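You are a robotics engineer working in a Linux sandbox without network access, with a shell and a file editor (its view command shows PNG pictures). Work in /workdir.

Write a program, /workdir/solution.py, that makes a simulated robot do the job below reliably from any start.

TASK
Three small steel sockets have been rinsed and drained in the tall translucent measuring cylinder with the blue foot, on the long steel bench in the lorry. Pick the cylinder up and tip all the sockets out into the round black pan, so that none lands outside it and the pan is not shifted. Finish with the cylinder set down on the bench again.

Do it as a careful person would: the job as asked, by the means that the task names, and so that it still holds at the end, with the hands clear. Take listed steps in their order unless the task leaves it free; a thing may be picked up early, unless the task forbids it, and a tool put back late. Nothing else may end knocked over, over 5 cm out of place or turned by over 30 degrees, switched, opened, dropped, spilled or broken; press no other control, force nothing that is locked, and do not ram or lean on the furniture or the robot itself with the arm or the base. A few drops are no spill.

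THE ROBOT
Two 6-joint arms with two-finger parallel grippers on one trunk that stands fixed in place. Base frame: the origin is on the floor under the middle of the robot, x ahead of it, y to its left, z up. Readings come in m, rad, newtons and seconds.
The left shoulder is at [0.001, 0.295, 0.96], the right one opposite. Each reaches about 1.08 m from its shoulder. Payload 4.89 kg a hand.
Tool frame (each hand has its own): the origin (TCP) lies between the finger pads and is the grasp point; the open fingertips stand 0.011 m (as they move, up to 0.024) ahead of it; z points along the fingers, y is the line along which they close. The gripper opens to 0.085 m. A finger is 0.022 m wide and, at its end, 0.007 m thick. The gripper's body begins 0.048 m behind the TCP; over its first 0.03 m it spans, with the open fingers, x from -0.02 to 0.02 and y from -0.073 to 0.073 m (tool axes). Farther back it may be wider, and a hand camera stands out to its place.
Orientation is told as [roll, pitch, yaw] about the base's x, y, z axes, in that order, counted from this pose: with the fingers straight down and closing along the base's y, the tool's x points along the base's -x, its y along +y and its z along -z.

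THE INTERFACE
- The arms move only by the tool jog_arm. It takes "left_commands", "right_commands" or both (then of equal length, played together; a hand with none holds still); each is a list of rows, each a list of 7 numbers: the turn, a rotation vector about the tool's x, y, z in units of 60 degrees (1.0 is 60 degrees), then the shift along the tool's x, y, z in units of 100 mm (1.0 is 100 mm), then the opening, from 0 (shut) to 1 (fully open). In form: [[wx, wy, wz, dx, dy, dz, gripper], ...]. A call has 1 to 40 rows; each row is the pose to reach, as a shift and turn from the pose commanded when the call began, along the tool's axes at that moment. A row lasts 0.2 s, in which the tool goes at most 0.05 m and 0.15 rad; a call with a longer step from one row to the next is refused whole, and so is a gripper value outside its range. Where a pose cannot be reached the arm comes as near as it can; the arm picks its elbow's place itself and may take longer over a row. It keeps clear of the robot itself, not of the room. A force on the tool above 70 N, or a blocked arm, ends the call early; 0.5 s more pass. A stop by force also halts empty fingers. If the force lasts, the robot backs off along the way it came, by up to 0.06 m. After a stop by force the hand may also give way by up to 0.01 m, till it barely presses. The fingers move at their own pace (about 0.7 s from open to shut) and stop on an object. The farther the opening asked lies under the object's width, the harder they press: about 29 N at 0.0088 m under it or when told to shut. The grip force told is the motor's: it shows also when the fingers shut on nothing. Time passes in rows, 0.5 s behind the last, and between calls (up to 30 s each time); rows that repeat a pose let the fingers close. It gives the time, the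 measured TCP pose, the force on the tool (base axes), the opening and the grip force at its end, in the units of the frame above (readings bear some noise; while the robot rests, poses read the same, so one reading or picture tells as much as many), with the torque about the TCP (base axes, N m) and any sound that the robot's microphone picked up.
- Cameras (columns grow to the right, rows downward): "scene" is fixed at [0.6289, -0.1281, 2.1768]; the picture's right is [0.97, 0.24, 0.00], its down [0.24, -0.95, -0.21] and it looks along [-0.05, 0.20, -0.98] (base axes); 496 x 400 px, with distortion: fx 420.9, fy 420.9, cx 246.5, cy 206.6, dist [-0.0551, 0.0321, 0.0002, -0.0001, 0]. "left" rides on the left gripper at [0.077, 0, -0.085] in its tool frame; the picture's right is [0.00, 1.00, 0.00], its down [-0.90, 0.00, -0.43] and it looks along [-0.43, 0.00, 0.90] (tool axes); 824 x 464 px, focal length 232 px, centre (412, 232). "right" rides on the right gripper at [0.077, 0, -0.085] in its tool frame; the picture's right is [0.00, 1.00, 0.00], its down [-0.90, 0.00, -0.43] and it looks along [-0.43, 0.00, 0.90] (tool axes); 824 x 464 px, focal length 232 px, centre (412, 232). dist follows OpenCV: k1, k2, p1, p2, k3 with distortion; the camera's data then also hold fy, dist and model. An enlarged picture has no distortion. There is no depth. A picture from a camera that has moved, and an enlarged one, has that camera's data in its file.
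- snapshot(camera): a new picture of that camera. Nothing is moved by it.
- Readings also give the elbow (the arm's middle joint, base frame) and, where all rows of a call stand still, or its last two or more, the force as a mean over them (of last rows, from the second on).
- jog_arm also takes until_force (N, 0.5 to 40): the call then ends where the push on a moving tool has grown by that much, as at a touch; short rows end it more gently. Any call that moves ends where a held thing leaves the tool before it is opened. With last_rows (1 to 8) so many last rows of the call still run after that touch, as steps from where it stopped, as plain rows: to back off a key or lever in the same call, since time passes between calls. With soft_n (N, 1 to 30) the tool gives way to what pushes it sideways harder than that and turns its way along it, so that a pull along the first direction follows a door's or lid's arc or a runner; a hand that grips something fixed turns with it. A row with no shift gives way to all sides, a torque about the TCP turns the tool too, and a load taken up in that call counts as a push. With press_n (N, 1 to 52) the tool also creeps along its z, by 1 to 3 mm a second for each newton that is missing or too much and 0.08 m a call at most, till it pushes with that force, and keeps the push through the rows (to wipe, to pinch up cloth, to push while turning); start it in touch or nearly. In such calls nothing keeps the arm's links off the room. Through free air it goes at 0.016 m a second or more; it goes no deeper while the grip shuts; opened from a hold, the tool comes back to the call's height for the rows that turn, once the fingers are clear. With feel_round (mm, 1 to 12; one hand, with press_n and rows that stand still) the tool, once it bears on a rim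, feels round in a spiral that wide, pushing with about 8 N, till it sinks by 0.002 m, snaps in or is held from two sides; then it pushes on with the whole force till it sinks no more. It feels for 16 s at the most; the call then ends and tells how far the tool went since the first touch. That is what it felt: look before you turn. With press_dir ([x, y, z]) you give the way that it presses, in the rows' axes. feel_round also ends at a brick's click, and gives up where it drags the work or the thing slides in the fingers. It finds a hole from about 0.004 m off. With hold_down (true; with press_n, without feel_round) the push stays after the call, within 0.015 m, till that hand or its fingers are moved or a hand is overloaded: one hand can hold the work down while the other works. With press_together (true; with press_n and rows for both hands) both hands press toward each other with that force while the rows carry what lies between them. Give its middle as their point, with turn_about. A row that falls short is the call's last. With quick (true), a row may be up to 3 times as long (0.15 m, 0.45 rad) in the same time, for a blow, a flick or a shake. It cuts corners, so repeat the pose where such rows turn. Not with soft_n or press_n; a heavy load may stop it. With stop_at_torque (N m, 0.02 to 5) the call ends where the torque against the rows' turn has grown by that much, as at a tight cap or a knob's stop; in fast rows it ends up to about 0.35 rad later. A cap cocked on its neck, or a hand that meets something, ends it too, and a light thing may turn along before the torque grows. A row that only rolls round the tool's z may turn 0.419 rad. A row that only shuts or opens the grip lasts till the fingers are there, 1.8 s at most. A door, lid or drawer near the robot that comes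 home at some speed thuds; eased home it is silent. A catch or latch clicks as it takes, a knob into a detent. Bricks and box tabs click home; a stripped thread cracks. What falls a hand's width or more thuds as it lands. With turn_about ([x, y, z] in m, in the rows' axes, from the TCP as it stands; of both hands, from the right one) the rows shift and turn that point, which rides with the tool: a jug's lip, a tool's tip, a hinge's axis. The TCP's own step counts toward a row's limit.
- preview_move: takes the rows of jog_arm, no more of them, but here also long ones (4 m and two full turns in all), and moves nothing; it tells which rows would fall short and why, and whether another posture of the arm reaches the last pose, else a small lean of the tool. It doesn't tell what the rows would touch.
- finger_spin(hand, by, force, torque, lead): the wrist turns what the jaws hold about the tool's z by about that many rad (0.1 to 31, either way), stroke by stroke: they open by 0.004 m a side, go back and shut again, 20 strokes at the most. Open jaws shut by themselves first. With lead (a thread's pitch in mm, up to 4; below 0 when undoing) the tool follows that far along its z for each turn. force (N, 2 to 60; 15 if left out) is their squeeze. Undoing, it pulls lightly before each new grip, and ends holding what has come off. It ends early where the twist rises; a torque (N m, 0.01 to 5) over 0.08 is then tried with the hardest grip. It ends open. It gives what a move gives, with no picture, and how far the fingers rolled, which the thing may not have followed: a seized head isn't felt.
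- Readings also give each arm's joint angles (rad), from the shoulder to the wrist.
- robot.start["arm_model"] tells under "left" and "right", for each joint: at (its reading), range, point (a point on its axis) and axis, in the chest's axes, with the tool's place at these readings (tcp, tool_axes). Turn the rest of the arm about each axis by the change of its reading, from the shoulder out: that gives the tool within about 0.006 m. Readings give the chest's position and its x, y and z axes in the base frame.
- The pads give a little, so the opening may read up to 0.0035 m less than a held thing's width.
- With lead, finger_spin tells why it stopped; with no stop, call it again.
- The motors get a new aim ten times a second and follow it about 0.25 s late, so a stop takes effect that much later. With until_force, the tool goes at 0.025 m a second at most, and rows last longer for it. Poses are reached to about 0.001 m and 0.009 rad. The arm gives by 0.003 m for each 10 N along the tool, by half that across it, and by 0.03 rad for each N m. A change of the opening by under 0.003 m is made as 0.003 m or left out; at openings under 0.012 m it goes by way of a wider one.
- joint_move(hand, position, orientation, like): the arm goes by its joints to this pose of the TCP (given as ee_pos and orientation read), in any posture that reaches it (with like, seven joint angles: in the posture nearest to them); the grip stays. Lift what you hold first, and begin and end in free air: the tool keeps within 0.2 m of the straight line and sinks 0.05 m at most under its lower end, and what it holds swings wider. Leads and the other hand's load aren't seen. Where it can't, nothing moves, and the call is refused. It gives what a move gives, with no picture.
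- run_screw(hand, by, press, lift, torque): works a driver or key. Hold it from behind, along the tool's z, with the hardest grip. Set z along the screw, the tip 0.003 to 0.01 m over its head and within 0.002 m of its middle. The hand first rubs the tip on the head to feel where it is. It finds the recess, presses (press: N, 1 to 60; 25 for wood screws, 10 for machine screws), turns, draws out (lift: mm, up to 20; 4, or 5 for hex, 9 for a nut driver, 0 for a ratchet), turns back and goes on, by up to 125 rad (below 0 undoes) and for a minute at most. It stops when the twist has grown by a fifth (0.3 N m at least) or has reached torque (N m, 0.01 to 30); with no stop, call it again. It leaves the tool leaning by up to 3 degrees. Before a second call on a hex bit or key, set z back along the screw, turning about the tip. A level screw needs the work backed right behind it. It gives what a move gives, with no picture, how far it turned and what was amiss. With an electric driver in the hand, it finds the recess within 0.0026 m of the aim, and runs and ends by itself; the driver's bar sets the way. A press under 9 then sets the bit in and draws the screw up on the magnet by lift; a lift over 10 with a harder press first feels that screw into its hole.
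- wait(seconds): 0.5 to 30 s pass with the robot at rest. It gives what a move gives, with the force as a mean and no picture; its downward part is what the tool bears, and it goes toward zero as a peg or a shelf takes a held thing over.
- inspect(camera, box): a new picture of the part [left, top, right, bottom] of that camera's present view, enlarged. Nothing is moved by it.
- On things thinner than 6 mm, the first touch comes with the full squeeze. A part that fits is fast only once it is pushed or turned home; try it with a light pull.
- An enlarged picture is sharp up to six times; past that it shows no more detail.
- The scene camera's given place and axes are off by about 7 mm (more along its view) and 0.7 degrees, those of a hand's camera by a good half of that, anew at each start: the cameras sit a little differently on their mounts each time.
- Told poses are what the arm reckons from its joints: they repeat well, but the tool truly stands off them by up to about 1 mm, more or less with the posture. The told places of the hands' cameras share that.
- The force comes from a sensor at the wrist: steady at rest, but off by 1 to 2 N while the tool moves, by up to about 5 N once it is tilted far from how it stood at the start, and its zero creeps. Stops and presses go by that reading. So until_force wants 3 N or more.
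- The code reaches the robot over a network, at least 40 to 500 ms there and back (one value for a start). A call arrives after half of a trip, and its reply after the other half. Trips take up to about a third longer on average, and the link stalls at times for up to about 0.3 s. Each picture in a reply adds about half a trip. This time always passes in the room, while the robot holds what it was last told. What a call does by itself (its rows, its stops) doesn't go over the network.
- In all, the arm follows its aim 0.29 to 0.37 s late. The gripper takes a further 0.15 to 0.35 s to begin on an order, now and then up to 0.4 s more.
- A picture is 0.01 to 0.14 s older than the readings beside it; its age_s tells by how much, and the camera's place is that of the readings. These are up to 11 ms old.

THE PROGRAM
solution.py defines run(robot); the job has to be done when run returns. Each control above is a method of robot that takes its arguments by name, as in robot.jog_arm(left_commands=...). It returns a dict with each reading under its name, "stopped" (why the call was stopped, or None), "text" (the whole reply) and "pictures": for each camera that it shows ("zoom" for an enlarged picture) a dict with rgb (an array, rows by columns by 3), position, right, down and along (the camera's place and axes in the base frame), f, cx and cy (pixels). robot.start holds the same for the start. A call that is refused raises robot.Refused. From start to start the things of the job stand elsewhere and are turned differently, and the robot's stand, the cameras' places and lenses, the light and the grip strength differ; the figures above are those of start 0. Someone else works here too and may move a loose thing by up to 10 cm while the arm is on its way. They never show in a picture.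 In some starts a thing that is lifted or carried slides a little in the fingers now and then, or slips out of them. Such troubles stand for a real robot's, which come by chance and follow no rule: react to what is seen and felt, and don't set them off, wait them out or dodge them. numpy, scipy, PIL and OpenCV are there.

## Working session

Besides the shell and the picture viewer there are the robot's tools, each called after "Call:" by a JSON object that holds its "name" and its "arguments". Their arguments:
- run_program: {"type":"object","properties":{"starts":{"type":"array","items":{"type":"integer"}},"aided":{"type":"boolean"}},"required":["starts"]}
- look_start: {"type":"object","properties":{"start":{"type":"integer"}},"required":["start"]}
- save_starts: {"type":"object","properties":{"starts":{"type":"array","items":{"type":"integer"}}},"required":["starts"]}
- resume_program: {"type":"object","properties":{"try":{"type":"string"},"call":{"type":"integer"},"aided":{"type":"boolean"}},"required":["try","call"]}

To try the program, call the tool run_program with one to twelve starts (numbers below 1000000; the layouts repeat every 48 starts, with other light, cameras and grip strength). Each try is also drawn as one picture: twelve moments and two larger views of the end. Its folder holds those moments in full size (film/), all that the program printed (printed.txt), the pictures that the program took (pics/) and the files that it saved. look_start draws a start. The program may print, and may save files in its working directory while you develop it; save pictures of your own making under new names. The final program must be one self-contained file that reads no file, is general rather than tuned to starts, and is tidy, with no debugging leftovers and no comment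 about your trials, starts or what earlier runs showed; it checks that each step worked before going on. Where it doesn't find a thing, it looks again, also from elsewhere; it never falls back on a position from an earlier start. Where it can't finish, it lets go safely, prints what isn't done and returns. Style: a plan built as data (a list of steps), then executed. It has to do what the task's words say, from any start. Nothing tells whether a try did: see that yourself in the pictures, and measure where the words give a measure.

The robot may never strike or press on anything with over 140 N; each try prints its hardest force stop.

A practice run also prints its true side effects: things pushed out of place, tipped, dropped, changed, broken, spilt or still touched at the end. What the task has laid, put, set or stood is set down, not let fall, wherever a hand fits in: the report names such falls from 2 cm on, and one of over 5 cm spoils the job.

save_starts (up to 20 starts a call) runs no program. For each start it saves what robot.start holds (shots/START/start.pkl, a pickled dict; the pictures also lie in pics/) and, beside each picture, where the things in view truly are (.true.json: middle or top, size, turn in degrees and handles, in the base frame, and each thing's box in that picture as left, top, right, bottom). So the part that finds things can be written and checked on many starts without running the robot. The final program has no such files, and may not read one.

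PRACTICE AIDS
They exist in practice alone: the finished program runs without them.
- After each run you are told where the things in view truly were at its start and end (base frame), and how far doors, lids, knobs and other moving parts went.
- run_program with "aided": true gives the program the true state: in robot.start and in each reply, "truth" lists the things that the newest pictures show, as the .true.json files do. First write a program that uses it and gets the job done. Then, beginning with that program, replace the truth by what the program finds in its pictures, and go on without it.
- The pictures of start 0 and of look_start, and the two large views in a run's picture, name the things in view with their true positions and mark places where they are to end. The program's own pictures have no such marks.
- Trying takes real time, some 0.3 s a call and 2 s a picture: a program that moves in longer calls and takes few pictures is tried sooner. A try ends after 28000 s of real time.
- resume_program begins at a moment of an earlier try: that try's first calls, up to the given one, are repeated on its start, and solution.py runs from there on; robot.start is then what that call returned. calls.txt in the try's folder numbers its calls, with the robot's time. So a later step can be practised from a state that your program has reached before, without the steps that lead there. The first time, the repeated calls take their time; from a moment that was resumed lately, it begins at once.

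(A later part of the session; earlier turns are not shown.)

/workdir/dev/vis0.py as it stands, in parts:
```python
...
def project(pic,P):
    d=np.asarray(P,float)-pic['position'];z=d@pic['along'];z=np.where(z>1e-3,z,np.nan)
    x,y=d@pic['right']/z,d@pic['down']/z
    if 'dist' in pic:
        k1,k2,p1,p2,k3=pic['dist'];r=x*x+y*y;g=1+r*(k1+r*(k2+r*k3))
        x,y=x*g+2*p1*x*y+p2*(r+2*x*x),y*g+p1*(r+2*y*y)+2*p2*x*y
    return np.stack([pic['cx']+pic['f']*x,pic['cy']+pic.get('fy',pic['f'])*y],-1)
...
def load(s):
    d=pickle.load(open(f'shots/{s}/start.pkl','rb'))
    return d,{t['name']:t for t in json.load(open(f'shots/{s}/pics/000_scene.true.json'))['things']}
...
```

View /workdir/dev/t.png

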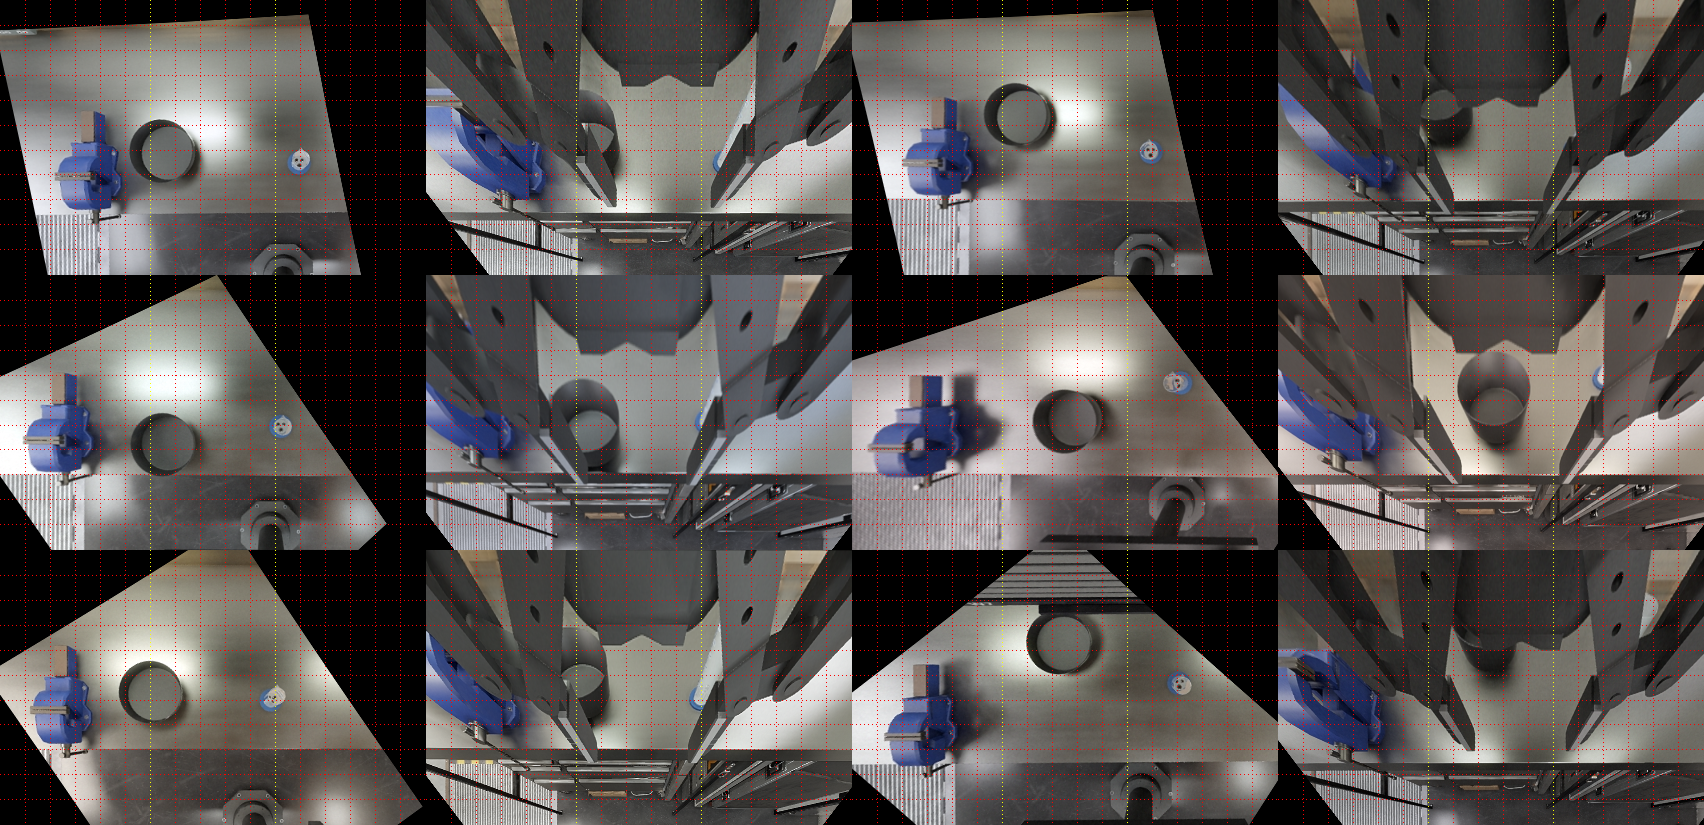

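```bash
cd /workdir; cat > dev/vis1.py <<'E'
import sys;sys.path.insert(0,'dev')
from vis0 import *
import time
BENCH=1.051
def logs(pic):
    L=np.log(cv2.GaussianBlur(pic['rgb'].astype(np.float32),(0,0),.7)+12)
    return L
def sample(img,uv):
    uv=np.nan_to_num(uv,nan=-9).astype(np.float32)-.5
    return cv2.remap(img,uv[...,0],uv[...,1],cv2.INTER_LINEAR,borderMode=cv2.BORDER_CONSTANT,borderValue=np.nan)
def grid(c,half,step):
    ax=[np.arange(-h,h+step/2,step) for h in np.broadcast_to(half,2)]
    return np.stack(np.meshgrid(*ax),-1).reshape(-1,2)+c
def outline(pic,img,C,r,h,gap,n,gain):
    a=np.arange(n)*2*np.pi/n;N=np.stack([np.cos(a),np.sin(a)],-1)
    z=BENCH+h*(((C[:,None]+r*N-pic['position'][:2])*N).sum(-1)>0)
    at=lambda k:sample(img,project(pic,np.dstack([C[:,None]+k*N,z])))
    return np.nan_to_num(np.tanh(gain*(at(r-gap)-at(r+gap)))).mean(1)
def fit(pic,img,c,half,r,h,gain):
    out=[]
    for step,gap,n in((.008,.008,32),(.002,.004,64),(.0005,.003,96)):
        C=grid(c,half,step);s=outline(pic,img,C,r,h,gap,n,gain);c=C[s.argmax()];half=2*step
        far=np.linalg.norm(C-c,axis=1)>.05
        out.append(round(float(s.max()),2))
        if far.any():out.append(round(float(s[far].max()),2))
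    return c,out
if __name__=='__main__':
  E=[]
  for s in range(60):
    d,T=load(s);pic=d['pictures']['scene'];L=logs(pic);t0=time.time()
    b=L[...,2]-L[...,0];b-=np.median(b);g=L[...,1]-L[...,0];g-=np.median(g)
    c,sc=fit(pic,np.clip((b-.25)/.3,0,1),np.array([.85,.05]),(.35,.65),.046,.005,2)
    p,sp=fit(pic,-L.mean(-1),np.array([.85,.05]),(.35,.65),.117,.071,5)
    ec=c-T['measuring cylinder']['centre'][:2];ep=p-T['drain pan']['centre'][:2]
    a=np.arange(32)*np.pi/16;uv=project(pic,np.c_[c[0]+.039*np.cos(a),c[1]+.039*np.sin(a),0*a+1.056])[None]
    bb=sample(b,uv)[0];gg=sample(g,uv)[0];k=bb>np.median(bb)
    E.append(np.r_[ec,ep,ep-ec])
    print(s,(ec*1e3).round(),sc,(ep*1e3).round(),sp,'col',bb[k].mean().round(2),gg[k].mean().round(2))
  print(np.mean(E,0).round(4),np.std(E,0).round(4),np.abs(E).max(0).round(4),time.time()-t0)
E
python3 dev/vis1.py
```

```text
0 [17. -3.] [0.6, 0.35, 0.63, 0.62] [15.  2.] [0.81, 0.45, 0.65, 0.61] col 0.65 0.3
1 [  0. -10.] [0.61, 0.42, 0.64, 0.64] [ -6. -13.] [0.93, 0.6, 0.84, 0.8] col 0.71 0.35
2 [12. -7.] [0.64, 0.41, 0.65, 0.65] [11. -7.] [0.88, 0.59, 0.81, 0.77] col 0.72 0.35
3 [ 8. 19.] [0.63, 0.4, 0.64, 0.63] [  0. -17.] [0.9, 0.52, 0.76, 0.67] col 0.67 0.3
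4 [ 1. -0.] [0.61, 0.36, 0.66, 0.66] [ 5. -9.] [0.85, 0.58, 0.69, 0.68] col 0.69 0.3
5 [9. 5.] [0.61, 0.37, 0.86, 0.86] [2. 7.] [0.9, 0.53, 0.83, 0.78] col 0.64 0.31
6 [  0. -11.] [0.64, 0.38, 0.64, 0.63] [ -6. -15.] [0.94, 0.56, 0.85, 0.82] col 0.69 0.31
7 [-9. -5.] [0.69, 0.27, 0.81, 0.81] [ -4. -11.] [0.75, 0.36, 0.72, 0.69] col 0.7 0.33
8 [-1. -7.] [0.59, 0.23, 0.6, 0.6] [-3. -9.] [0.77, 0.34, 0.72, 0.68] col 0.72 0.34
9 [ 1. -6.] [0.59, 0.31, 0.59, 0.59] [  5. -10.] [0.78, 0.36, 0.71, 0.69] col 0.71 0.32
10 [  7. -15.] [0.69, 0.19, 0.68, 0.68] [  6. -15.] [0.87, 0.34, 0.77, 0.71] col 0.71 0.33
11 [-3.  4.] [0.57, 0.15, 0.66, 0.66] [-3.  2.] [0.89, 0.39, 0.79, 0.74] col 0.71 0.36
12 [-4.  8.] [0.64, 0.17, 0.62, 0.59] [-12. -12.] [0.93, 0.52, 0.82, 0.75] col 0.65 0.3
13 [11. 21.] [0.61, 0.15, 0.64, 0.64] [14. 21.] [0.79, 0.43, 0.73, 0.7] col 0.69 0.33
14 [ -6. -12.] [0.65, 0.34, 0.64, 0.62] [ -3. -14.] [0.94, 0.63, 0.85, 0.8] col 0.67 0.33
15 [12. 12.] [0.64, 0.45, 0.67, 0.67] [21. 13.] [0.84, 0.35, 0.84, 0.79] col 0.75 0.36
16 [ 13. -13.] [0.62, 0.35, 0.63, 0.61] [ 18. -19.] [0.87, 0.69, 0.81, 0.76] col 0.64 0.3
17 [23. -8.] [0.58, 0.35, 0.59, 0.58] [ 22. -12.] [0.82, 0.5, 0.75, 0.72] col 0.73 0.34
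18 [ 7. -5.] [0.57, 0.14, 0.71, 0.72] [ 7. -7.] [0.79, 0.4, 0.71, 0.68] col 0.69 0.31
19 [2. 6.] [0.65, 0.18, 0.66, 0.66] [2. 9.] [0.66, 0.37, 0.65, 0.63] col 0.74 0.34
20 [ 1. 15.] [0.63, 0.18, 0.64, 0.63] [-2.  4.] [0.91, 0.4, 0.8, 0.76] col 0.71 0.35
21 [10. -2.] [0.61, 0.15, 0.67, 0.67] [ 8. -6.] [0.83, 0.4, 0.74, 0.71] col 0.71 0.33
22 [6. 5.] [0.62, 0.36, 0.64, 0.63] [ -5. -20.] [0.95, 0.54, 0.81, 0.74] col 0.7 0.33
23 [-4. 18.] [0.62, 0.15, 0.65, 0.65] [-2. 20.] [0.83, 0.24, 0.74, 0.7] col 0.75 0.35
24 [-11.   5.] [0.62, 0.13, 0.76, 0.78] [-5.  4.] [0.68, 0.43, 0.66, 0.64] col 0.7 0.31
25 [-7. -4.] [0.66, 0.4, 0.67, 0.66] [ -4. -16.] [0.93, 0.51, 0.88, 0.84] col 0.67 0.31
26 [ 5. -4.] [0.59, 0.26, 0.64, 0.63] [ -8. -24.] [0.64, 0.53, 0.61, 0.54] col 0.68 0.32
27 [-1.  3.] [0.59, 0.43, 0.57, 0.57] [1. 3.] [0.88, 0.49, 0.81, 0.77] col 0.72 0.34
28 [ 1. 10.] [0.61, 0.16, 0.62, 0.62] [0. 9.] [0.84, 0.54, 0.77, 0.75] col 0.7 0.32
29 [-17.  16.] [0.61, 0.35, 0.64, 0.64] [-31.  -9.] [0.87, 0.41, 0.72, 0.64] col 0.7 0.32
30 [-1.  8.] [0.6, 0.21, 0.62, 0.6] [-1.  4.] [0.91, 0.58, 0.82, 0.78] col 0.66 0.32
31 [12. -7.] [0.61, 0.35, 0.64, 0.63] [16. -8.] [0.77, 0.64, 0.68, 0.66] col 0.64 0.3
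32 [ -5. -16.] [0.58, 0.39, 0.64, 0.64] [-13. -16.] [0.9, 0.58, 0.83, 0.79] col 0.67 0.32
33 [  2. -19.] [0.62, 0.32, 0.64, 0.63] [  3. -26.] [0.78, 0.42, 0.72, 0.69] col 0.67 0.32
34 [13.  7.] [0.61, 0.14, 0.72, 0.72] [16.  6.] [0.87, 0.27, 0.83, 0.79] col 0.7 0.33
35 [5. 9.] [0.68, 0.37, 0.65, 0.64] [7. 7.] [0.93, 0.61, 0.81, 0.78] col 0.72 0.34
36 [ 2. -7.] [0.62, 0.43, 0.65, 0.64] [ 3. -8.] [0.8, 0.35, 0.73, 0.7] col 0.74 0.33
37 [-10.   0.] [0.56, 0.35, 0.62, 0.59] [-5. -0.] [0.81, 0.44, 0.75, 0.72] col 0.6 0.27
38 [ 6. -4.] [0.61, 0.17, 0.63, 0.61] [  7. -16.] [0.93, 0.62, 0.79, 0.71] col 0.68 0.32
39 [ 3. -7.] [0.62, 0.36, 0.65, 0.65] [ 7. -9.] [0.8, 0.39, 0.69, 0.63] col 0.74 0.36
40 [17.  9.] [0.7, 0.35, 0.75, 0.75] [16.  3.] [0.82, 0.63, 0.74, 0.7] col 0.66 0.31
41 [28. -7.] [0.62, 0.17, 0.65, 0.65] [26. -4.] [0.85, 0.31, 0.8, 0.8] col 0.73 0.35
42 [-1. 11.] [0.64, 0.34, 0.7, 0.7] [-2.  9.] [0.93, 0.47, 0.79, 0.7] col 0.7 0.33
43 [-9. -3.] [0.85, 0.13, 0.88, 0.88] [-8. -4.] [0.82, 0.52, 0.81, 0.78] col 0.7 0.35
44 [-10. -15.] [0.61, 0.35, 0.67, 0.67] [-16. -43.] [0.92, 0.59, 0.77, 0.69] col 0.69 0.32
45 [-8.  9.] [0.63, 0.16, 0.64, 0.62] [-3.  4.] [0.79, 0.36, 0.75, 0.73] col 0.72 0.34
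46 [-3.  7.] [0.68, 0.3, 0.66, 0.66] [-4.  9.] [0.92, 0.31, 0.87, 0.83] col 0.76 0.36
47 [ 5. -2.] [0.61, 0.39, 0.73, 0.74] [ 7. -5.] [0.84, 0.39, 0.78, 0.74] col 0.7 0.33
48 [  7. -21.] [0.63, 0.15, 0.7, 0.7] [  4. -22.] [0.86, 0.33, 0.82, 0.77] col 0.71 0.33
49 [4. 1.] [0.63, 0.46, 0.63, 0.63] [ 6. -1.] [0.94, 0.41, 0.84, 0.79] col 0.74 0.35
50 [ 4. 10.] [0.6, 0.41, 0.63, 0.62] [ 4. -0.] [0.87, 0.52, 0.79, 0.76] col 0.73 0.33
51 [ 4. -9.] [0.6, 0.35, 0.64, 0.64] [ -0. -40.] [0.9, 0.63, 0.73, 0.65] col 0.67 0.31
52 [-7. 10.] [0.58, 0.37, 0.6, 0.61] [-5.  9.] [0.78, 0.37, 0.69, 0.65] col 0.72 0.34
53 [7. 2.] [0.63, 0.42, 0.65, 0.65] [11. -3.] [0.89, 0.46, 0.81, 0.76] col 0.75 0.36
54 [-4. 18.] [0.62, 0.43, 0.63, 0.62] [-8. 15.] [0.91, 0.59, 0.82, 0.78] col 0.69 0.32
55 [-2. -9.] [0.6, 0.19, 0.71, 0.69] [  4. -17.] [0.77, 0.43, 0.71, 0.68] col 0.63 0.29
56 [-5. 13.] [0.59, 0.25, 0.64, 0.63] [-7. 17.] [0.79, 0.46, 0.79, 0.77] col 0.66 0.31
57 [-7. -2.] [0.63, 0.15, 0.67, 0.66] [ -5. -13.] [0.8, 0.43, 0.75, 0.71] col 0.72 0.32
58 [16.  1.] [0.63, 0.18, 0.64, 0.63] [ 9. -2.] [0.7, 0.42, 0.51, 0.44] col 0.68 0.32
59 [-10.   1.] [0.63, 0.15, 0.65, 0.65] [-10.   2.] [0.91, 0.35, 0.82, 0.78] col 0.74 0.36
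[ 0.0021  0.0002  0.0014 -0.0053 -0.0007 -0.0054] [0.0088 0.01   0.01   0.0129 0.0047 0.0087] [0.0275 0.021  0.0315 0.0435 0.0145 0.036 ] 0.3599216938018799
```

```bash
cd /workdir; cat > dev/t.py <<'E'
import sys;sys.path.insert(0,'dev')
from vis0 import *
o=[]
for s in(3,29,44,51,58,26):
    d,T=load(s);pic=d['pictures']['scene'];c=project(pic,np.array(T['drain pan']['centre'])).astype(int)
    im=pic['rgb'][c[1]-65:c[1]+65,c[0]-65:c[0]+65]
    o.append(cv2.resize((255*(im/255.)**.6).astype(np.uint8),None,fx=3,fy=3,interpolation=cv2.INTER_CUBIC))
cv2.imwrite('dev/t.png',np.vstack([np.hstack(o[:3]),np.hstack(o[3:])])[...,::-1])
E
python3 dev/t.py
```

```text
(no output)
```

View /workdir/dev/t.png

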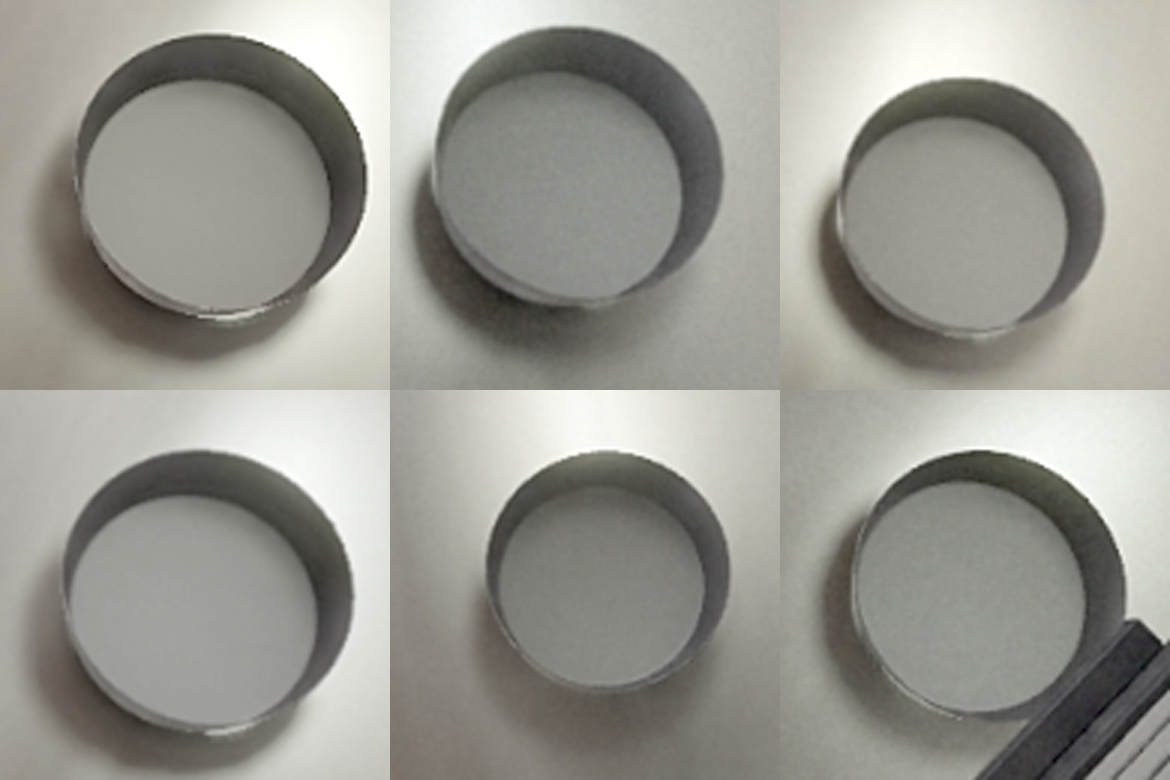

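```bash
cd /workdir; cat > dev/vis2.py <<'E'
import sys;sys.path.insert(0,'dev')
from vis1 import *
def edge(pic,img,C,N,r,z,gap,gain):
    z=np.broadcast_to(z,(len(C),len(N)))
    at=lambda k:sample(img,project(pic,np.dstack([C[:,None]+k*N,z])))
    return np.nan_to_num(np.tanh(gain*(at(r-gap)-at(r+gap))))
def pan_score(pic,img,C,gap,n,R=.117,r=.103):
    a=np.arange(n)*2*np.pi/n;N=np.stack([np.cos(a),np.sin(a)],-1)
    far=((C[:,None]+R*N-pic['position'][:2])*N).sum(-1)/(pic['position'][2]-BENCH)>-.05
    s=edge(pic,img,C,N,r,BENCH+.003,gap,5)-edge(pic,img,C,N,R,BENCH+.071,gap,5)
    return (s*far).sum(1)/far.sum(1)/2
def search(f,c,half):
    out=[]
    for step,gap,n in((.008,.007,32),(.002,.004,64),(.0005,.003,96)):
        C=grid(c,half,step);s=f(C,gap,n);c=C[s.argmax()];half=2*step
        far=np.linalg.norm(C-c,axis=1)>.05
        out.append(round(float(s.max()),2))
        if far.any():out.append(round(float(s[far].max()),2))
    return c,out
if __name__=='__main__':
  D=[load(s) for s in range(60)];Ls=[logs(d['pictures']['scene']) for d,T in D]
  for R in(.115,.117,.119,.121):
    print(R,[round(np.mean([search(lambda C,g,n:pan_score(d['pictures']['scene'],L.mean(-1),C,g,n,R,r),np.array(T['drain pan']['centre'][:2]),.04)[1][-1] for (d,T),L in zip(D[:20],Ls)]),3) for r in(.099,.101,.103,.105,.107,.109)])
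E
python3 dev/vis2.py
```

```text
0.115 [np.float64(0.748), np.float64(0.802), np.float64(0.862), np.float64(0.892), np.float64(0.88), np.float64(0.811)]
0.117 [np.float64(0.743), np.float64(0.808), np.float64(0.872), np.float64(0.905), np.float64(0.897), np.float64(0.838)]
0.119 [np.float64(0.705), np.float64(0.786), np.float64(0.863), np.float64(0.901), np.float64(0.892), np.float64(0.833)]
0.121 [np.float64(0.64), np.float64(0.731), np.float64(0.835), np.float64(0.88), np.float64(0.872), np.float64(0.816)]
```

```bash
cd /workdir; cat > dev/t.py <<'E'
import sys;sys.path.insert(0,'dev')
from vis2 import *
E=[];S=[]
def to_plane(pic,uv,z):
    K=np.array([[pic['f'],0,pic['cx']],[0,pic.get('fy',pic['f']),pic['cy']],[0,0,1]])
    xy=cv2.undistortPoints(np.asarray(uv,float).reshape(-1,1,2),K,np.asarray(pic.get('dist',np.zeros(5)),float))[:,0]
    r=xy[:,:1]*pic['right']+xy[:,1:]*pic['down']+pic['along']
    return pic['position']+r*((z-pic['position'][2])/r[:,2:])
for s in range(60):
    d,T=load(s);pic=d['pictures']['scene'];L=logs(pic)
    b=L[...,2]-L[...,0];b-=np.median(b)
    c,sc=fit(pic,np.clip((b-.25)/.3,0,1),np.array([.85,.05]),(.35,.65),.046,.005,2)
    p,sp=search(lambda C,g,n:pan_score(pic,L.mean(-1),C,g,n,.118,.106),np.array([.85,.05]),(.35,.65))
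    ec=c-T['measuring cylinder']['centre'][:2];ep=p-T['drain pan']['centre'][:2]
    E.append(np.r_[ec,ep,ep-ec]);S.append(sp)
    o=[]
    for cam in('scene','left'):
        pic=d['pictures'][cam];xs=np.arange(.5,1.1,.004);ys=np.arange(.2,1.2,.004)
        Lt=np.log(top(pic,BENCH,xs,ys)+12.);L=logs(pic);m=(Lt[...,2]-Lt[...,1]-np.median(L[...,2]-L[...,1]))>.4
        m=cv2.morphologyEx(m.astype(np.uint8),cv2.MORPH_OPEN,np.ones((5,5)))
        o.append(ys[m.any(0)].min().round(2) if m.any() else None)
    if s<48:print(s,*o,'gap',(o[1]-p[1]).round(2) if o[1] else None,end=' | ')
print();print(np.mean(E,0).round(4),np.std(E,0).round(4),np.abs(E).max(0).round(4));print(np.min(S,0),np.max(S,0))
E
python3 dev/t.py
```

```text
0 0.67 0.68 gap 0.52 | 1 0.62 0.62 gap 0.19 | 2 0.62 0.63 gap 0.37 | 3 0.65 0.69 gap 0.45 | 4 0.6 0.65 gap 0.51 | 5 0.63 0.62 gap 0.38 | 6 0.6 0.62 gap 0.3 | 7 0.63 0.68 gap 0.63 | 8 0.69 0.68 gap 0.61 | 9 0.64 0.68 gap 0.56 | 10 None 0.74 gap 0.54 | 11 0.73 0.75 gap 0.32 | 12 0.68 0.68 gap 0.35 | 13 None 0.7 gap 0.69 | 14 0.63 0.7 gap 0.49 | 15 0.65 0.63 gap 0.55 | 16 0.64 0.66 gap 0.56 | 17 0.65 0.71 gap 0.46 | 18 None 0.74 gap 0.7 | 19 None 0.72 gap 0.53 | 20 0.74 0.73 gap 0.25 | 21 0.7 0.73 gap 0.63 | 22 0.67 0.7 gap 0.39 | 23 None 0.74 gap 0.65 | 24 None 0.68 gap 0.57 | 25 0.61 0.63 gap 0.22 | 26 0.67 0.68 gap 0.42 | 27 0.63 0.64 gap 0.36 | 28 0.74 0.74 gap 0.5 | 29 0.64 0.62 gap 0.43 | 30 0.69 0.68 gap 0.37 | 31 0.59 0.62 gap 0.57 | 32 0.6 0.64 gap 0.39 | 33 0.57 0.62 gap 0.65 | 34 None 0.68 gap 0.55 | 35 0.62 0.63 gap 0.32 | 36 0.61 0.62 gap 0.6 | 37 0.67 0.73 gap 0.76 | 38 0.71 0.74 gap 0.4 | 39 0.66 0.67 gap 0.5 | 40 0.61 0.64 gap 0.51 | 41 None 0.69 gap 0.56 | 42 0.68 0.68 gap 0.32 | 43 0.72 0.74 gap 0.53 | 44 0.64 0.68 gap 0.45 | 45 None 0.68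 gap 0.58 | 46 None 0.68 gap 0.55 | 47 0.64 0.7 gap 0.53 | 
[ 0.0021  0.0002  0.0024 -0.001   0.0004 -0.0011] [0.0088 0.01   0.0094 0.0113 0.0032 0.0038] [0.0275 0.021  0.0285 0.0255 0.0105 0.0095]
[0.76 0.15 0.79 0.78] [1.   0.54 1.   1.  ]
```

```bash
cd /workdir; mkdir -p src; cat > src/a_geom.py <<'E'
"""Tip the sockets out of the measuring cylinder into the pan, then stand the cylinder on the bench.

A level hand takes the cylinder from the side and rolls it over with the mouth low in the pan.
Where no arm reaches both things, one arm first stands the cylinder within reach of the other.
"""
import warnings
from collections import namedtuple

import cv2
import numpy as np
from scipy.spatial.transform import Rotation, Slerp

# Sizes of the workplace and of the things, in metres.
BENCH = 1.051
BENCH_AREA = ((0.85, 0.05), (0.35, 0.70))       # middle and half size of the part that is searched
TUBE_R, TUBE_H, SPOUT = 0.029, 0.160, 0.012
FOOT_R, FOOT_H = 0.046, 0.005
PAN_R, PAN_H, FLOOR_R, FLOOR_H = 0.118, 0.071, 0.106, 0.003
SOCKETS = 3

# How the cylinder is handled.
GRIP_H = 0.082                                  # height of the grasp over the foot's underside
LIFT = 0.04                                     # of the foot over the bench while it is carried
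STANDOFF = 0.13                                 # of the hand before it goes in
TRANSIT = BENCH + TUBE_H + 0.09                 # height at which an empty hand clears everything
GAP = 0.012                                     # kept from the bench and the pan
DOUBT = 0.012                                   # in the pan's measured place
SAFE_TILT, FULL_TILT = 70, 130                  # degrees: nothing slides out yet; all slides out
OPEN, SHUT = 1.0, 0.0
SIDES = ("right", "left")

UP = np.array([0.0, 0.0, 1.0])
FINGERS_DOWN = np.diag([-1.0, 1.0, -1.0])
FINGERS_AHEAD = np.array([[0.0, 0.0, 1.0], [0.0, -1.0, 0.0], [1.0, 0.0, 0.0]])    # camera on top

Pose = namedtuple("Pose", "p R")


# ------------------------------------------------------------------------------------- geometry

def turn(axis, angle):
    c, s = np.cos(angle), np.sin(angle)
    return np.array({"x": [[1, 0, 0], [0, c, -s], [0, s, c]],
                     "y": [[c, 0, s], [0, 1, 0], [-s, 0, c]],
                     "z": [[c, -s, 0], [s, c, 0], [0, 0, 1]]}[axis])


def level(xy, z, heading):
    return Pose(np.array([xy[0], xy[1], z]), turn("z", heading) @ FINGERS_AHEAD)


def shifted(pose, up=0.0, back=0.0):
    return Pose(pose.p + up * UP - back * pose.R[:, 2], pose.R)


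def distance(a, b):
    return float(np.linalg.norm(np.subtract(a, b)))


def angle_between(a, b):
    return float(np.arccos(np.clip((np.trace(a.T @ b) - 1) / 2, -1, 1)))


def ease(t):
    t = np.clip(t, 0, 1)
    return t * t * (3 - 2 * t)


def circle(n):
    a = np.arange(n) * 2 * np.pi / n
    return np.stack([np.cos(a), np.sin(a)], -1)


def interpolate(poses, knots, at):
    points = np.array([pose.p for pose in poses])
    turns = Slerp(knots, Rotation.from_matrix([pose.R for pose in poses]))(at).as_matrix()
    places = np.stack([np.interp(at, knots, column) for column in points.T], -1)
    return [Pose(p, R) for p, R in zip(places, turns)]


def line(a, b):
    """Closely spaced poses from a to b, both included."""
    n = int(max(distance(a.p, b.p) / 0.025, angle_between(a.R, b.R) / 0.1)) + 2
    return interpolate([a, b], [0, 1], np.linspace(0, 1, n))


class Arm:
    """Kinematics of one arm, from the robot's own description of its joints."""

    def __init__(self, model, chest):
        self.points = np.array(model["point"]) + chest
        self.axes = np.array(model["axis"])
        self.home = np.array(model["at"])
        self.limits = np.array(model["range"])
        self.tool = Pose(np.array(model["tcp"]) + chest, np.array(model["tool_axes"]).T)
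        self.base, self.mirror = self.points[0], np.sign(self.axes[0, 2])
        across = self.axes[1]
        self.upper, self.fore = (np.linalg.norm(np.cross(self.points[j] - self.points[i], across))
                                 for i, j in ((1, 3), (3, 4)))
        self.offset = (self.tool.p - self.base) @ across
        self.knuckle = abs((self.points[6] - self.points[5]) @ self.axes[5])
        self.hand = abs((self.tool.p - self.points[5]) @ self.axes[6])

    def forward(self, joints):
        p, R = self.tool
        for point, axis, by in list(zip(self.points, self.axes, joints - self.home))[::-1]:
            Q = Rotation.from_rotvec(axis * by).as_matrix()
            p, R = point + Q @ (p - point), Q @ R
        return Pose(p, R)

    def solve(self, route):
        """Joint angles (elbow up, forearm over the hand) and points on the links along a route.

        None where a pose is out of reach or near a limit or a singular posture.
        """
        p, R = np.array([pose.p for pose in route]), np.array([pose.R for pose in route])
        fingers = R[:, :, 2]
        wrist = p - self.hand * fingers - self.base
        radius = np.hypot(wrist[:, 0], wrist[:, 1])
        if radius.min() < abs(self.offset) + 0.06:
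            return None
        swing = np.arctan2(wrist[:, 1], wrist[:, 0]) - np.arcsin(self.offset / radius)
        out = np.stack([np.cos(swing), np.sin(swing), 0 * swing], -1)
        across = np.cross(UP, out)
        hang = np.cross(across, fingers)
        sine = np.linalg.norm(hang, axis=1)
        if sine.min() < 0.45:
            return None
        hang /= sine[:, None]
        end = wrist - self.knuckle * hang
        ahead, high = (end * out).sum(1), end[:, 2]
        bend = (ahead ** 2 + high ** 2 - self.upper ** 2 - self.fore ** 2) / (2 * self.upper * self.fore)
        if bend.max() > np.cos(0.25) or bend.min() < np.cos(2.55):
            return None
        q3 = np.arccos(bend)
        q2 = np.arctan2(ahead, high) - np.arctan2(self.fore * np.sin(q3), self.upper + self.fore * bend)
        q4 = q2 + q3 - np.arctan2(-hang[:, 2], (hang * out).sum(1))
        q5 = np.arctan2(-sine, self.mirror * (fingers * across).sum(1))
        q6 = np.arctan2(self.mirror * (R[:, :, 1] * hang).sum(1), -(R[:, :, 0] * hang).sum(1))
        joints = np.stack([self.mirror * swing, q2, 0 * q2, q3, q4, q5, q6], -1)
        slack = np.minimum(joints - self.limits[:, 0], self.limits[:, 1] - joints)
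        if np.delete(slack, 2, axis=1).min() < 0.1:
            return None
        elbow = self.upper * (np.sin(q2)[:, None] * out + np.cos(q2)[:, None] * UP)
        links = [elbow + t * (end - self.offset * across - elbow) for t in (0, 0.25, 0.5, 0.75, 1)]
        return joints, self.base + np.concatenate(links + [end, wrist])


E
cat > src/b_plan.py <<'E'
# ------------------------------------------------------------------------------------- routes

def hand_shape(opening):
    """Balls (x, y, z, radius in the tool's frame) that enclose the hand, its camera and the wrist."""
    half = [(0, opening / 2 + 0.004, 0.010, 0.014), (0, opening / 2 + 0.006, -0.010, 0.016),
            (0, opening / 2 + 0.012, -0.032, 0.020), (0, opening / 4 + 0.031, -0.060, 0.023),
            (0, 0.025, -0.085, 0.032), (0.072, 0.025, -0.095, 0.024)]
    body = [(0, 0, z, 0.042) for z in (-0.11, -0.14, -0.17)]
    wrist = [(0, 0, z, 0.052) for z in (-0.20, -0.23, -0.26)]
    return np.array(half + [(x, -y, z, r) for x, y, z, r in half] + body + wrist)


def cylinder_shape(grip_h):
    """Points on the held cylinder, as balls of no size in the tool's frame."""
    rings = [(0, FOOT_R), (FOOT_H, FOOT_R)] + [(h, TUBE_R) for h in np.linspace(0.02, TUBE_H, 10)]
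    return np.array([(h - grip_h, r * c, r * s, 0) for h, r in rings for c, s in circle(16)])


def balls(route, shape):
    return np.array([pose.p + shape[:, :3] @ pose.R.T for pose in route]), shape[:, 3]


def shortfall(route, shape, pan):
    """By how much each pose has to rise to keep its gap from the bench and from the pan's wall."""
    centres, radii = balls(route, shape)
    reach = radii + GAP
    radial = np.linalg.norm(centres[..., :2] - pan, axis=-1)
    aside = np.maximum(np.abs(radial - (PAN_R + FLOOR_R) / 2) - (PAN_R - FLOOR_R) / 2 - DOUBT, 0)
    over_rim = BENCH + PAN_H + np.sqrt(np.maximum(reach ** 2 - aside ** 2, 0))
    return (np.where(aside < reach, over_rim, BENCH + FLOOR_H + reach) - centres[..., 2]).max(1)


def raised(route, rise, slope):
    """The route lifted by at least `rise`, changing by no more than `slope` from pose to pose."""
    index = np.arange(len(route))
    rise = (rise - slope * np.abs(index[:, None] - index)).max(1)
    return [shifted(pose, up=up) for pose, up in zip(route, rise)]


Pour = namedtuple("Pour", "heading hand dip short")


class Planner:
    """Finds routes that the arms can follow and that keep clear of the bench, pan and vice."""

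    TILTS = np.arange(0, FULL_TILT + 1, 5)

    def __init__(self, arms):
        self.arms = arms
        self.pan = None
        self.vice = np.inf                      # y of its near side
        self.grip_h = GRIP_H

    def loaded(self):
        return np.vstack([hand_shape(2 * TUBE_R), cylinder_shape(self.grip_h)])

    def joints(self, side, route, shape):
        """Joint angles along a route, or None where the arm cannot follow it freely."""
        solved = self.arms[side].solve(route)
        if solved is None:
            return None
        joints, links = solved
        centres, radii = balls(route, shape)
        links = links[links[:, 0] > 0.42]
        if (centres[..., 1] + radii).max() > self.vice - GAP or np.any(links[:, 1] > self.vice - 0.06):
            return None
        return None if np.any(links[:, 2] < BENCH + 0.075) else joints

    def headings(self, side, xy):
        away = xy - self.arms[side].base[:2]
        return np.arctan2(away[1], away[0]) + np.radians(np.arange(-60, 61, 7.5))

    def grasp_cost(self, side, xy, heading):
        """How awkward it is to take or leave the cylinder at xy that way; inf if it cannot be done."""
        at = level(xy, BENCH + GRIP_H, heading)
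        way_in = [shifted(at, back=back) for back in np.linspace(STANDOFF, 0, 6)]
        above = [level(way_in[0].p, TRANSIT, heading), shifted(at, up=LIFT)]
        shape = hand_shape(0.085)
        joints = self.joints(side, above + way_in, shape)
        if joints is None or shortfall(way_in, shape, self.pan).max() > 0:
            return np.inf
        centres, radii = balls(way_in, shape)
        room = (np.linalg.norm(centres[..., :2] - self.pan, axis=-1) - radii).min() - PAN_R
        return (0.3 * abs(joints[-1, 5] + np.pi / 2) + 10 * max(0.07 - room, 0)
                + 2 * max(0.7 - joints[:, 3].min(), 0) + 2 * max(joints[:, 3].max() - 2.2, 0))

    def grasp(self, side, xy):
        """(cost, heading) of the best way to the cylinder at xy."""
        return min((self.grasp_cost(side, xy, heading), heading) for heading in self.headings(side, xy))

    def pour_route(self, pour):
        """One pose for each of TILTS: upright beside the pan at first, then mouth down inside it."""
        swing = turn("z", pour.heading)
        ahead, flow = swing[:, 0], pour.hand * swing[:, 1]
        lip = np.array([TUBE_H - self.grip_h, -pour.hand * TUBE_R, 0])
        route = []
        for tilt in self.TILTS:
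            done = ease(tilt / 90)
            R = swing @ turn("y", pour.dip * done) @ turn("x", -pour.hand * np.radians(tilt)) @ FINGERS_AHEAD
            behind = 0.025 + (1 - ease(tilt / 80)) * (PAN_R + FOOT_R - TUBE_R + 0.01)
            place = np.append(self.pan, BENCH) - behind * flow - pour.short * ahead
            route.append(Pose(place - R @ lip, R))
        heights = np.array([pose.p[2] for pose in route])
        rise = shortfall(route, self.loaded(), self.pan)
        heights_needed = np.maximum(heights + rise, (BENCH + self.grip_h + LIFT) * (self.TILTS < 30))
        flat = [shifted(pose, up=-z) for pose, z in zip(route, heights)]
        return raised(flat, heights_needed, 0.008)

    def pour_cost(self, side, pour):
        route = self.pour_route(pour)
        joints = self.joints(side, route, self.loaded())
        if joints is None:
            return np.inf
        sliding = [pose for pose, tilt in zip(route, self.TILTS) if 100 <= tilt <= 120]
        fall = balls(sliding, cylinder_shape(self.grip_h)[-16:])[0][..., 2].min(1).mean() - BENCH
        near_edge = max(self.pan[0] - 0.04 - route[0].p[0], 0)
        return (15 * fall + 6 * pour.short + 5 * near_edge + 0.2 * abs(joints[0, 5] + np.pi / 2)
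                + 2 * max(0.55 - joints[:, 3].min(), 0))

    def pour(self, side, start):
        """(cost, Pour) of the best way to empty the cylinder that now is at `start`."""
        options = []
        for heading in self.headings(side, self.pan)[::2]:
            hand = 1 if (self.pan - start) @ turn("z", heading)[:2, 1] > 0 else -1
            options += [Pour(heading, hand, np.radians(dip), short)
                        for dip in (30, 20, 10, 0) for short in (0, 0.025, 0.05)]
        return min((self.pour_cost(side, pour), pour) for pour in options)

    def carry_route(self, side, a, b):
        """From a to b with the cylinder upright, rising where something would graze the pan."""
        route = line(a, b)
        route = raised(route, np.maximum(shortfall(route, self.loaded(), self.pan), 0), 0.02) + [b]
        return route if self.joints(side, route, self.loaded()) is not None else None

    def spots(self, xy):
        """Free places on the bench: between the place where the cylinder stood and the pan."""
        span = distance(xy, self.pan)
        along = (xy - self.pan) / span
        across = np.array([-along[1], along[0]])
        return [self.pan + d * along + e * across
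                for d in np.arange(PAN_R + FOOT_R + 0.05, span, 0.03) for e in (0, -0.04, 0.04)
                if e * across[0] >= 0 or min(xy[0], self.pan[0]) > 0.75]

    def share(self, xy):
        """(cost, arm that pours, arm that first brings the cylinder over or None, place for that)."""
        options = []
        for side, other in (SIDES, SIDES[::-1]):
            pouring = self.pour(side, xy)[0]
            options.append((pouring + self.grasp(side, xy)[0], side, None, xy))
            fetching = self.grasp(other, xy)[0]
            if np.isfinite(pouring + fetching):
                options += [(2 + pouring + fetching + self.grasp(other, spot)[0] + self.grasp(side, spot)[0],
                             side, other, spot) for spot in self.spots(xy)]
        return min(options, key=lambda option: option[0])


E
cat > dev/plan_t.py <<'E'
import sys,time;sys.path.insert(0,'dev')
from vis0 import load
exec(open('src/a_geom.py').read()+open('src/b_plan.py').read())
for s in range(48):
    d,T=load(s);P=Planner({h:Arm(d['arm_model'][h],np.array(d['chest position'])) for h in SIDES})
    P.pan=np.array(T['drain pan']['centre'][:2]);c=np.array(T['measuring cylinder']['centre'][:2]);P.vice=.62 if s not in(11,20) else .72
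    t0=time.time();cost,side,other,spot=P.share(c);dt=time.time()-t0
    k,pour=P.pour(side,spot);r=P.pour_route(pour)
    fall=balls(r,cylinder_shape(GRIP_H)[-16:])[0][...,2].min(1)-BENCH
    print(s,c,P.pan,round(cost,2),side,other,spot.round(2) if other else '','grasp',np.degrees(P.grasp(side,spot)[1]).round(),'pour',np.degrees(pour.heading).round(),pour.hand,np.degrees(pour.dip).round(),pour.short,(fall[[20,22,24,26]]*1e3).round(),round(dt,1))
E
python3 dev/plan_t.py
```

```text
0 [ 0.736 -0.201] [0.821 0.155] 1.26 left None  grasp -35.0 pour -4.0 1 20.0 0 [90. 77. 66. 66.] 1.0
1 [ 0.75  -0.084] [0.795 0.439] 1.2 left None  grasp -29.0 pour 1.0 1 20.0 0 [90. 77. 66. 66.] 0.6
2 [ 0.652 -0.251] [0.774 0.264] 1.21 left None  grasp -41.0 pour -12.0 1 20.0 0 [90. 77. 66. 66.] 0.8
3 [ 0.6   -0.237] [0.775 0.225] 1.26 left None  grasp -43.0 pour -15.0 1 20.0 0 [90. 77. 66. 66.] 0.8
4 [ 0.8   -0.215] [0.951 0.14 ] 1.99 left None  grasp -33.0 pour -17.0 1 0.0 0 [109. 101. 101. 100.] 0.6
5 [ 0.8   -0.153] [0.734 0.237] 1.26 left None  grasp -30.0 pour -15.0 1 20.0 0 [90. 77. 66. 66.] 0.7
6 [ 0.8   -0.195] [0.876 0.34 ] 1.32 left None  grasp -32.0 pour -6.0 1 20.0 0 [90. 77. 66. 66.] 0.7
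7 [ 0.8   -0.316] [0.883 0.061] 1.59 right None  grasp 1.0 pour 15.0 1 0.0 0 [109. 101. 101. 100.] 0.6
8 [ 0.8   -0.265] [0.805 0.074] 1.38 right None  grasp 4.0 pour 19.0 1 10.0 0 [98. 85. 84. 83.] 0.8
9 [ 0.8   -0.254] [0.894 0.127] 1.8 right None  grasp 5.0 pour 18.0 1 0.0 0.05 [101.  96.  96.  96.] 0.8
10 [ 0.958 -0.151] [0.93 0.21] 3.82 left right [ 0.91 -0.04] grasp -21.0 pour -14.0 1 10.0 0 [98. 85. 84. 83.] 0.6
11 [ 0.8   -0.025] [0.729 0.425] 1.2 left None  grasp -24.0 pour 0.0 1 20.0 0 [90. 77. 66. 66.] 0.6
12 [ 0.956 -0.201] [0.986 0.329] 3.86 left right [ 0.93 -0.  ] grasp -18.0 pour -6.0 1 10.0 0.025 [98. 85. 84. 83.] 0.7
13 [ 0.8   -0.235] [ 0.917 -0.007] 1.59 right None  grasp 7.0 pour 11.0 1 0.0 0 [109. 101. 101. 100.] 0.5
14 [ 0.976 -0.201] [0.828 0.22 ] 1.79 right None  grasp 6.0 pour 25.0 1 0.0 0.05 [101.  96.  96.  96.] 0.6
15 [ 0.706 -0.251] [0.943 0.067] 1.81 right None  grasp -0.0 pour 14.0 1 0.0 0.05 [101.  96.  96.  96.] 0.7
16 [ 0.75  -0.331] [0.727 0.113] 1.23 right None  grasp -0.0 pour 9.0 1 20.0 0 [90. 77. 66. 66.] 0.9
17 [ 0.853 -0.201] [0.762 0.257] 1.73 right None  grasp 8.0 pour 29.0 1 0.0 0.025 [108. 101. 101. 100.] 1.2
18 [ 0.75  -0.275] [0.889 0.044] 1.59 right None  grasp 4.0 pour 14.0 1 0.0 0 [109. 101. 101. 100.] 1.0
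19 [ 0.852 -0.151] [0.846 0.183] 1.62 left None  grasp -28.0 pour -2.0 1 20.0 0 [90. 77. 66. 66.] 1.1
20 [0.8   0.004] [0.824 0.475] 1.2 left None  grasp -22.0 pour 4.0 1 20.0 0 [90. 77. 66. 66.] 0.9
21 [ 0.865 -0.151] [1.006 0.109] 2.69 left None  grasp -35.0 pour -18.0 1 0.0 0.05 [101.  96.  96.  96.] 0.5
22 [ 0.8   -0.159] [0.967 0.306] 1.54 left None  grasp -31.0 pour -7.0 1 10.0 0 [98. 85. 84. 83.] 0.7
23 [ 0.706 -0.151] [0.867 0.072] 1.55 left None  grasp -34.0 pour -23.0 1 10.0 0 [98. 85. 84. 83.] 0.7
24 [ 0.683 -0.201] [0.88  0.107] 1.51 left None  grasp -37.0 pour -21.0 1 10.0 0 [98. 85. 84. 83.] 1.0
25 [ 0.8  -0.09] [0.936 0.425] 1.34 left None  grasp -27.0 pour 0.0 1 20.0 0.025 [90. 77. 66. 66.] 0.7
26 [ 0.864 -0.201] [1.024 0.253] 3.95 left right [0.9  0.01] grasp -19.0 pour -10.0 1 0.0 0.025 [108. 101. 101. 100.] 0.6
27 [ 0.8   -0.144] [0.761 0.282] 1.19 left None  grasp -30.0 pour -11.0 1 20.0 0 [90. 77. 66. 66.] 0.9
28 [ 0.844 -0.151] [0.739 0.231] 1.51 left None  grasp -29.0 pour -16.0 1 20.0 0 [90. 77. 66. 66.] 1.0
29 [ 0.8   -0.203] [0.979 0.165] 1.95 left None  grasp -33.0 pour -16.0 1 0.0 0 [109. 101. 101. 100.] 0.9
30 [ 0.975 -0.201] [0.844 0.3  ] 3.2 left right [ 0.89 -0.03] grasp -21.0 pour -9.0 1 20.0 0 [90. 77. 66. 66.] 0.8
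31 [ 0.8   -0.399] [0.929 0.058] 1.81 right None  grasp -6.0 pour 14.0 1 0.0 0.05 [101.  96.  96.  96.] 0.6
32 [ 0.864 -0.251] [0.816 0.259] 1.87 right None  grasp 4.0 pour 27.0 1 0.0 0.05 [101.  96.  96.  96.] 0.7
33 [ 0.75  -0.362] [ 0.762 -0.009] 1.22 right None  grasp -3.0 pour 0.0 1 20.0 0 [90. 77. 66. 66.] 0.8
34 [ 0.641 -0.201] [0.876 0.128] 1.46 left None  grasp -39.0 pour -5.0 1 10.0 0 [98. 85. 84. 83.] 0.9
35 [ 0.75  -0.141] [0.922 0.297] 1.36 left None  grasp -32.0 pour -8.0 1 10.0 0 [98. 85. 84. 83.] 0.6
36 [ 0.711 -0.251] [0.91  0.034] 1.64 right None  grasp -0.0 pour 13.0 1 0.0 0 [109. 101. 101. 100.] 0.6
37 [ 0.8 -0.3] [ 0.744 -0.026] 1.21 right None  grasp 2.0 pour -0.0 1 20.0 0 [90. 77. 66. 66.] 0.5
38 [ 0.959 -0.151] [0.96  0.345] 3.48 left right [0.92 0.01] grasp -18.0 pour -5.0 1 10.0 0 [98. 85. 84. 83.] 0.8
39 [ 0.8   -0.076] [0.873 0.179] 1.29 left None  grasp -26.0 pour -17.0 1 20.0 0 [90. 77. 66. 66.] 0.8
40 [ 0.928 -0.251] [0.72  0.129] 1.21 right None  grasp 4.0 pour 10.0 1 20.0 0 [90. 77. 66. 66.] 0.6
41 [ 0.75  -0.153] [0.719 0.135] 1.22 right None  grasp 14.0 pour 25.0 1 20.0 0 [90. 77. 66. 66.] 0.6
42 [ 0.8   -0.039] [0.964 0.343] 1.43 left None  grasp -24.0 pour -5.0 1 10.0 0 [98. 85. 84. 83.] 0.6
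43 [ 0.8   -0.022] [0.729 0.212] 1.56 right None  grasp 28.0 pour 28.0 1 10.0 0 [98. 85. 84. 83.] 0.6
44 [ 0.893 -0.201] [1.025 0.247] 3.98 left right [ 0.91 -0.  ] grasp -19.0 pour -10.0 1 0.0 0.025 [108. 101. 101. 100.] 0.6
45 [ 0.8   -0.261] [0.762 0.097] 1.29 right None  grasp 5.0 pour 21.0 1 20.0 0 [90. 77. 66. 66.] 0.6
46 [ 0.672 -0.201] [0.928 0.121] 1.69 left None  grasp -38.0 pour -19.0 1 0.0 0 [109. 101. 101. 100.] 0.7
47 [ 0.75  -0.106] [0.838 0.175] 1.26 left None  grasp -30.0 pour -2.0 1 20.0 0 [90. 77. 66. 66.] 0.6
```

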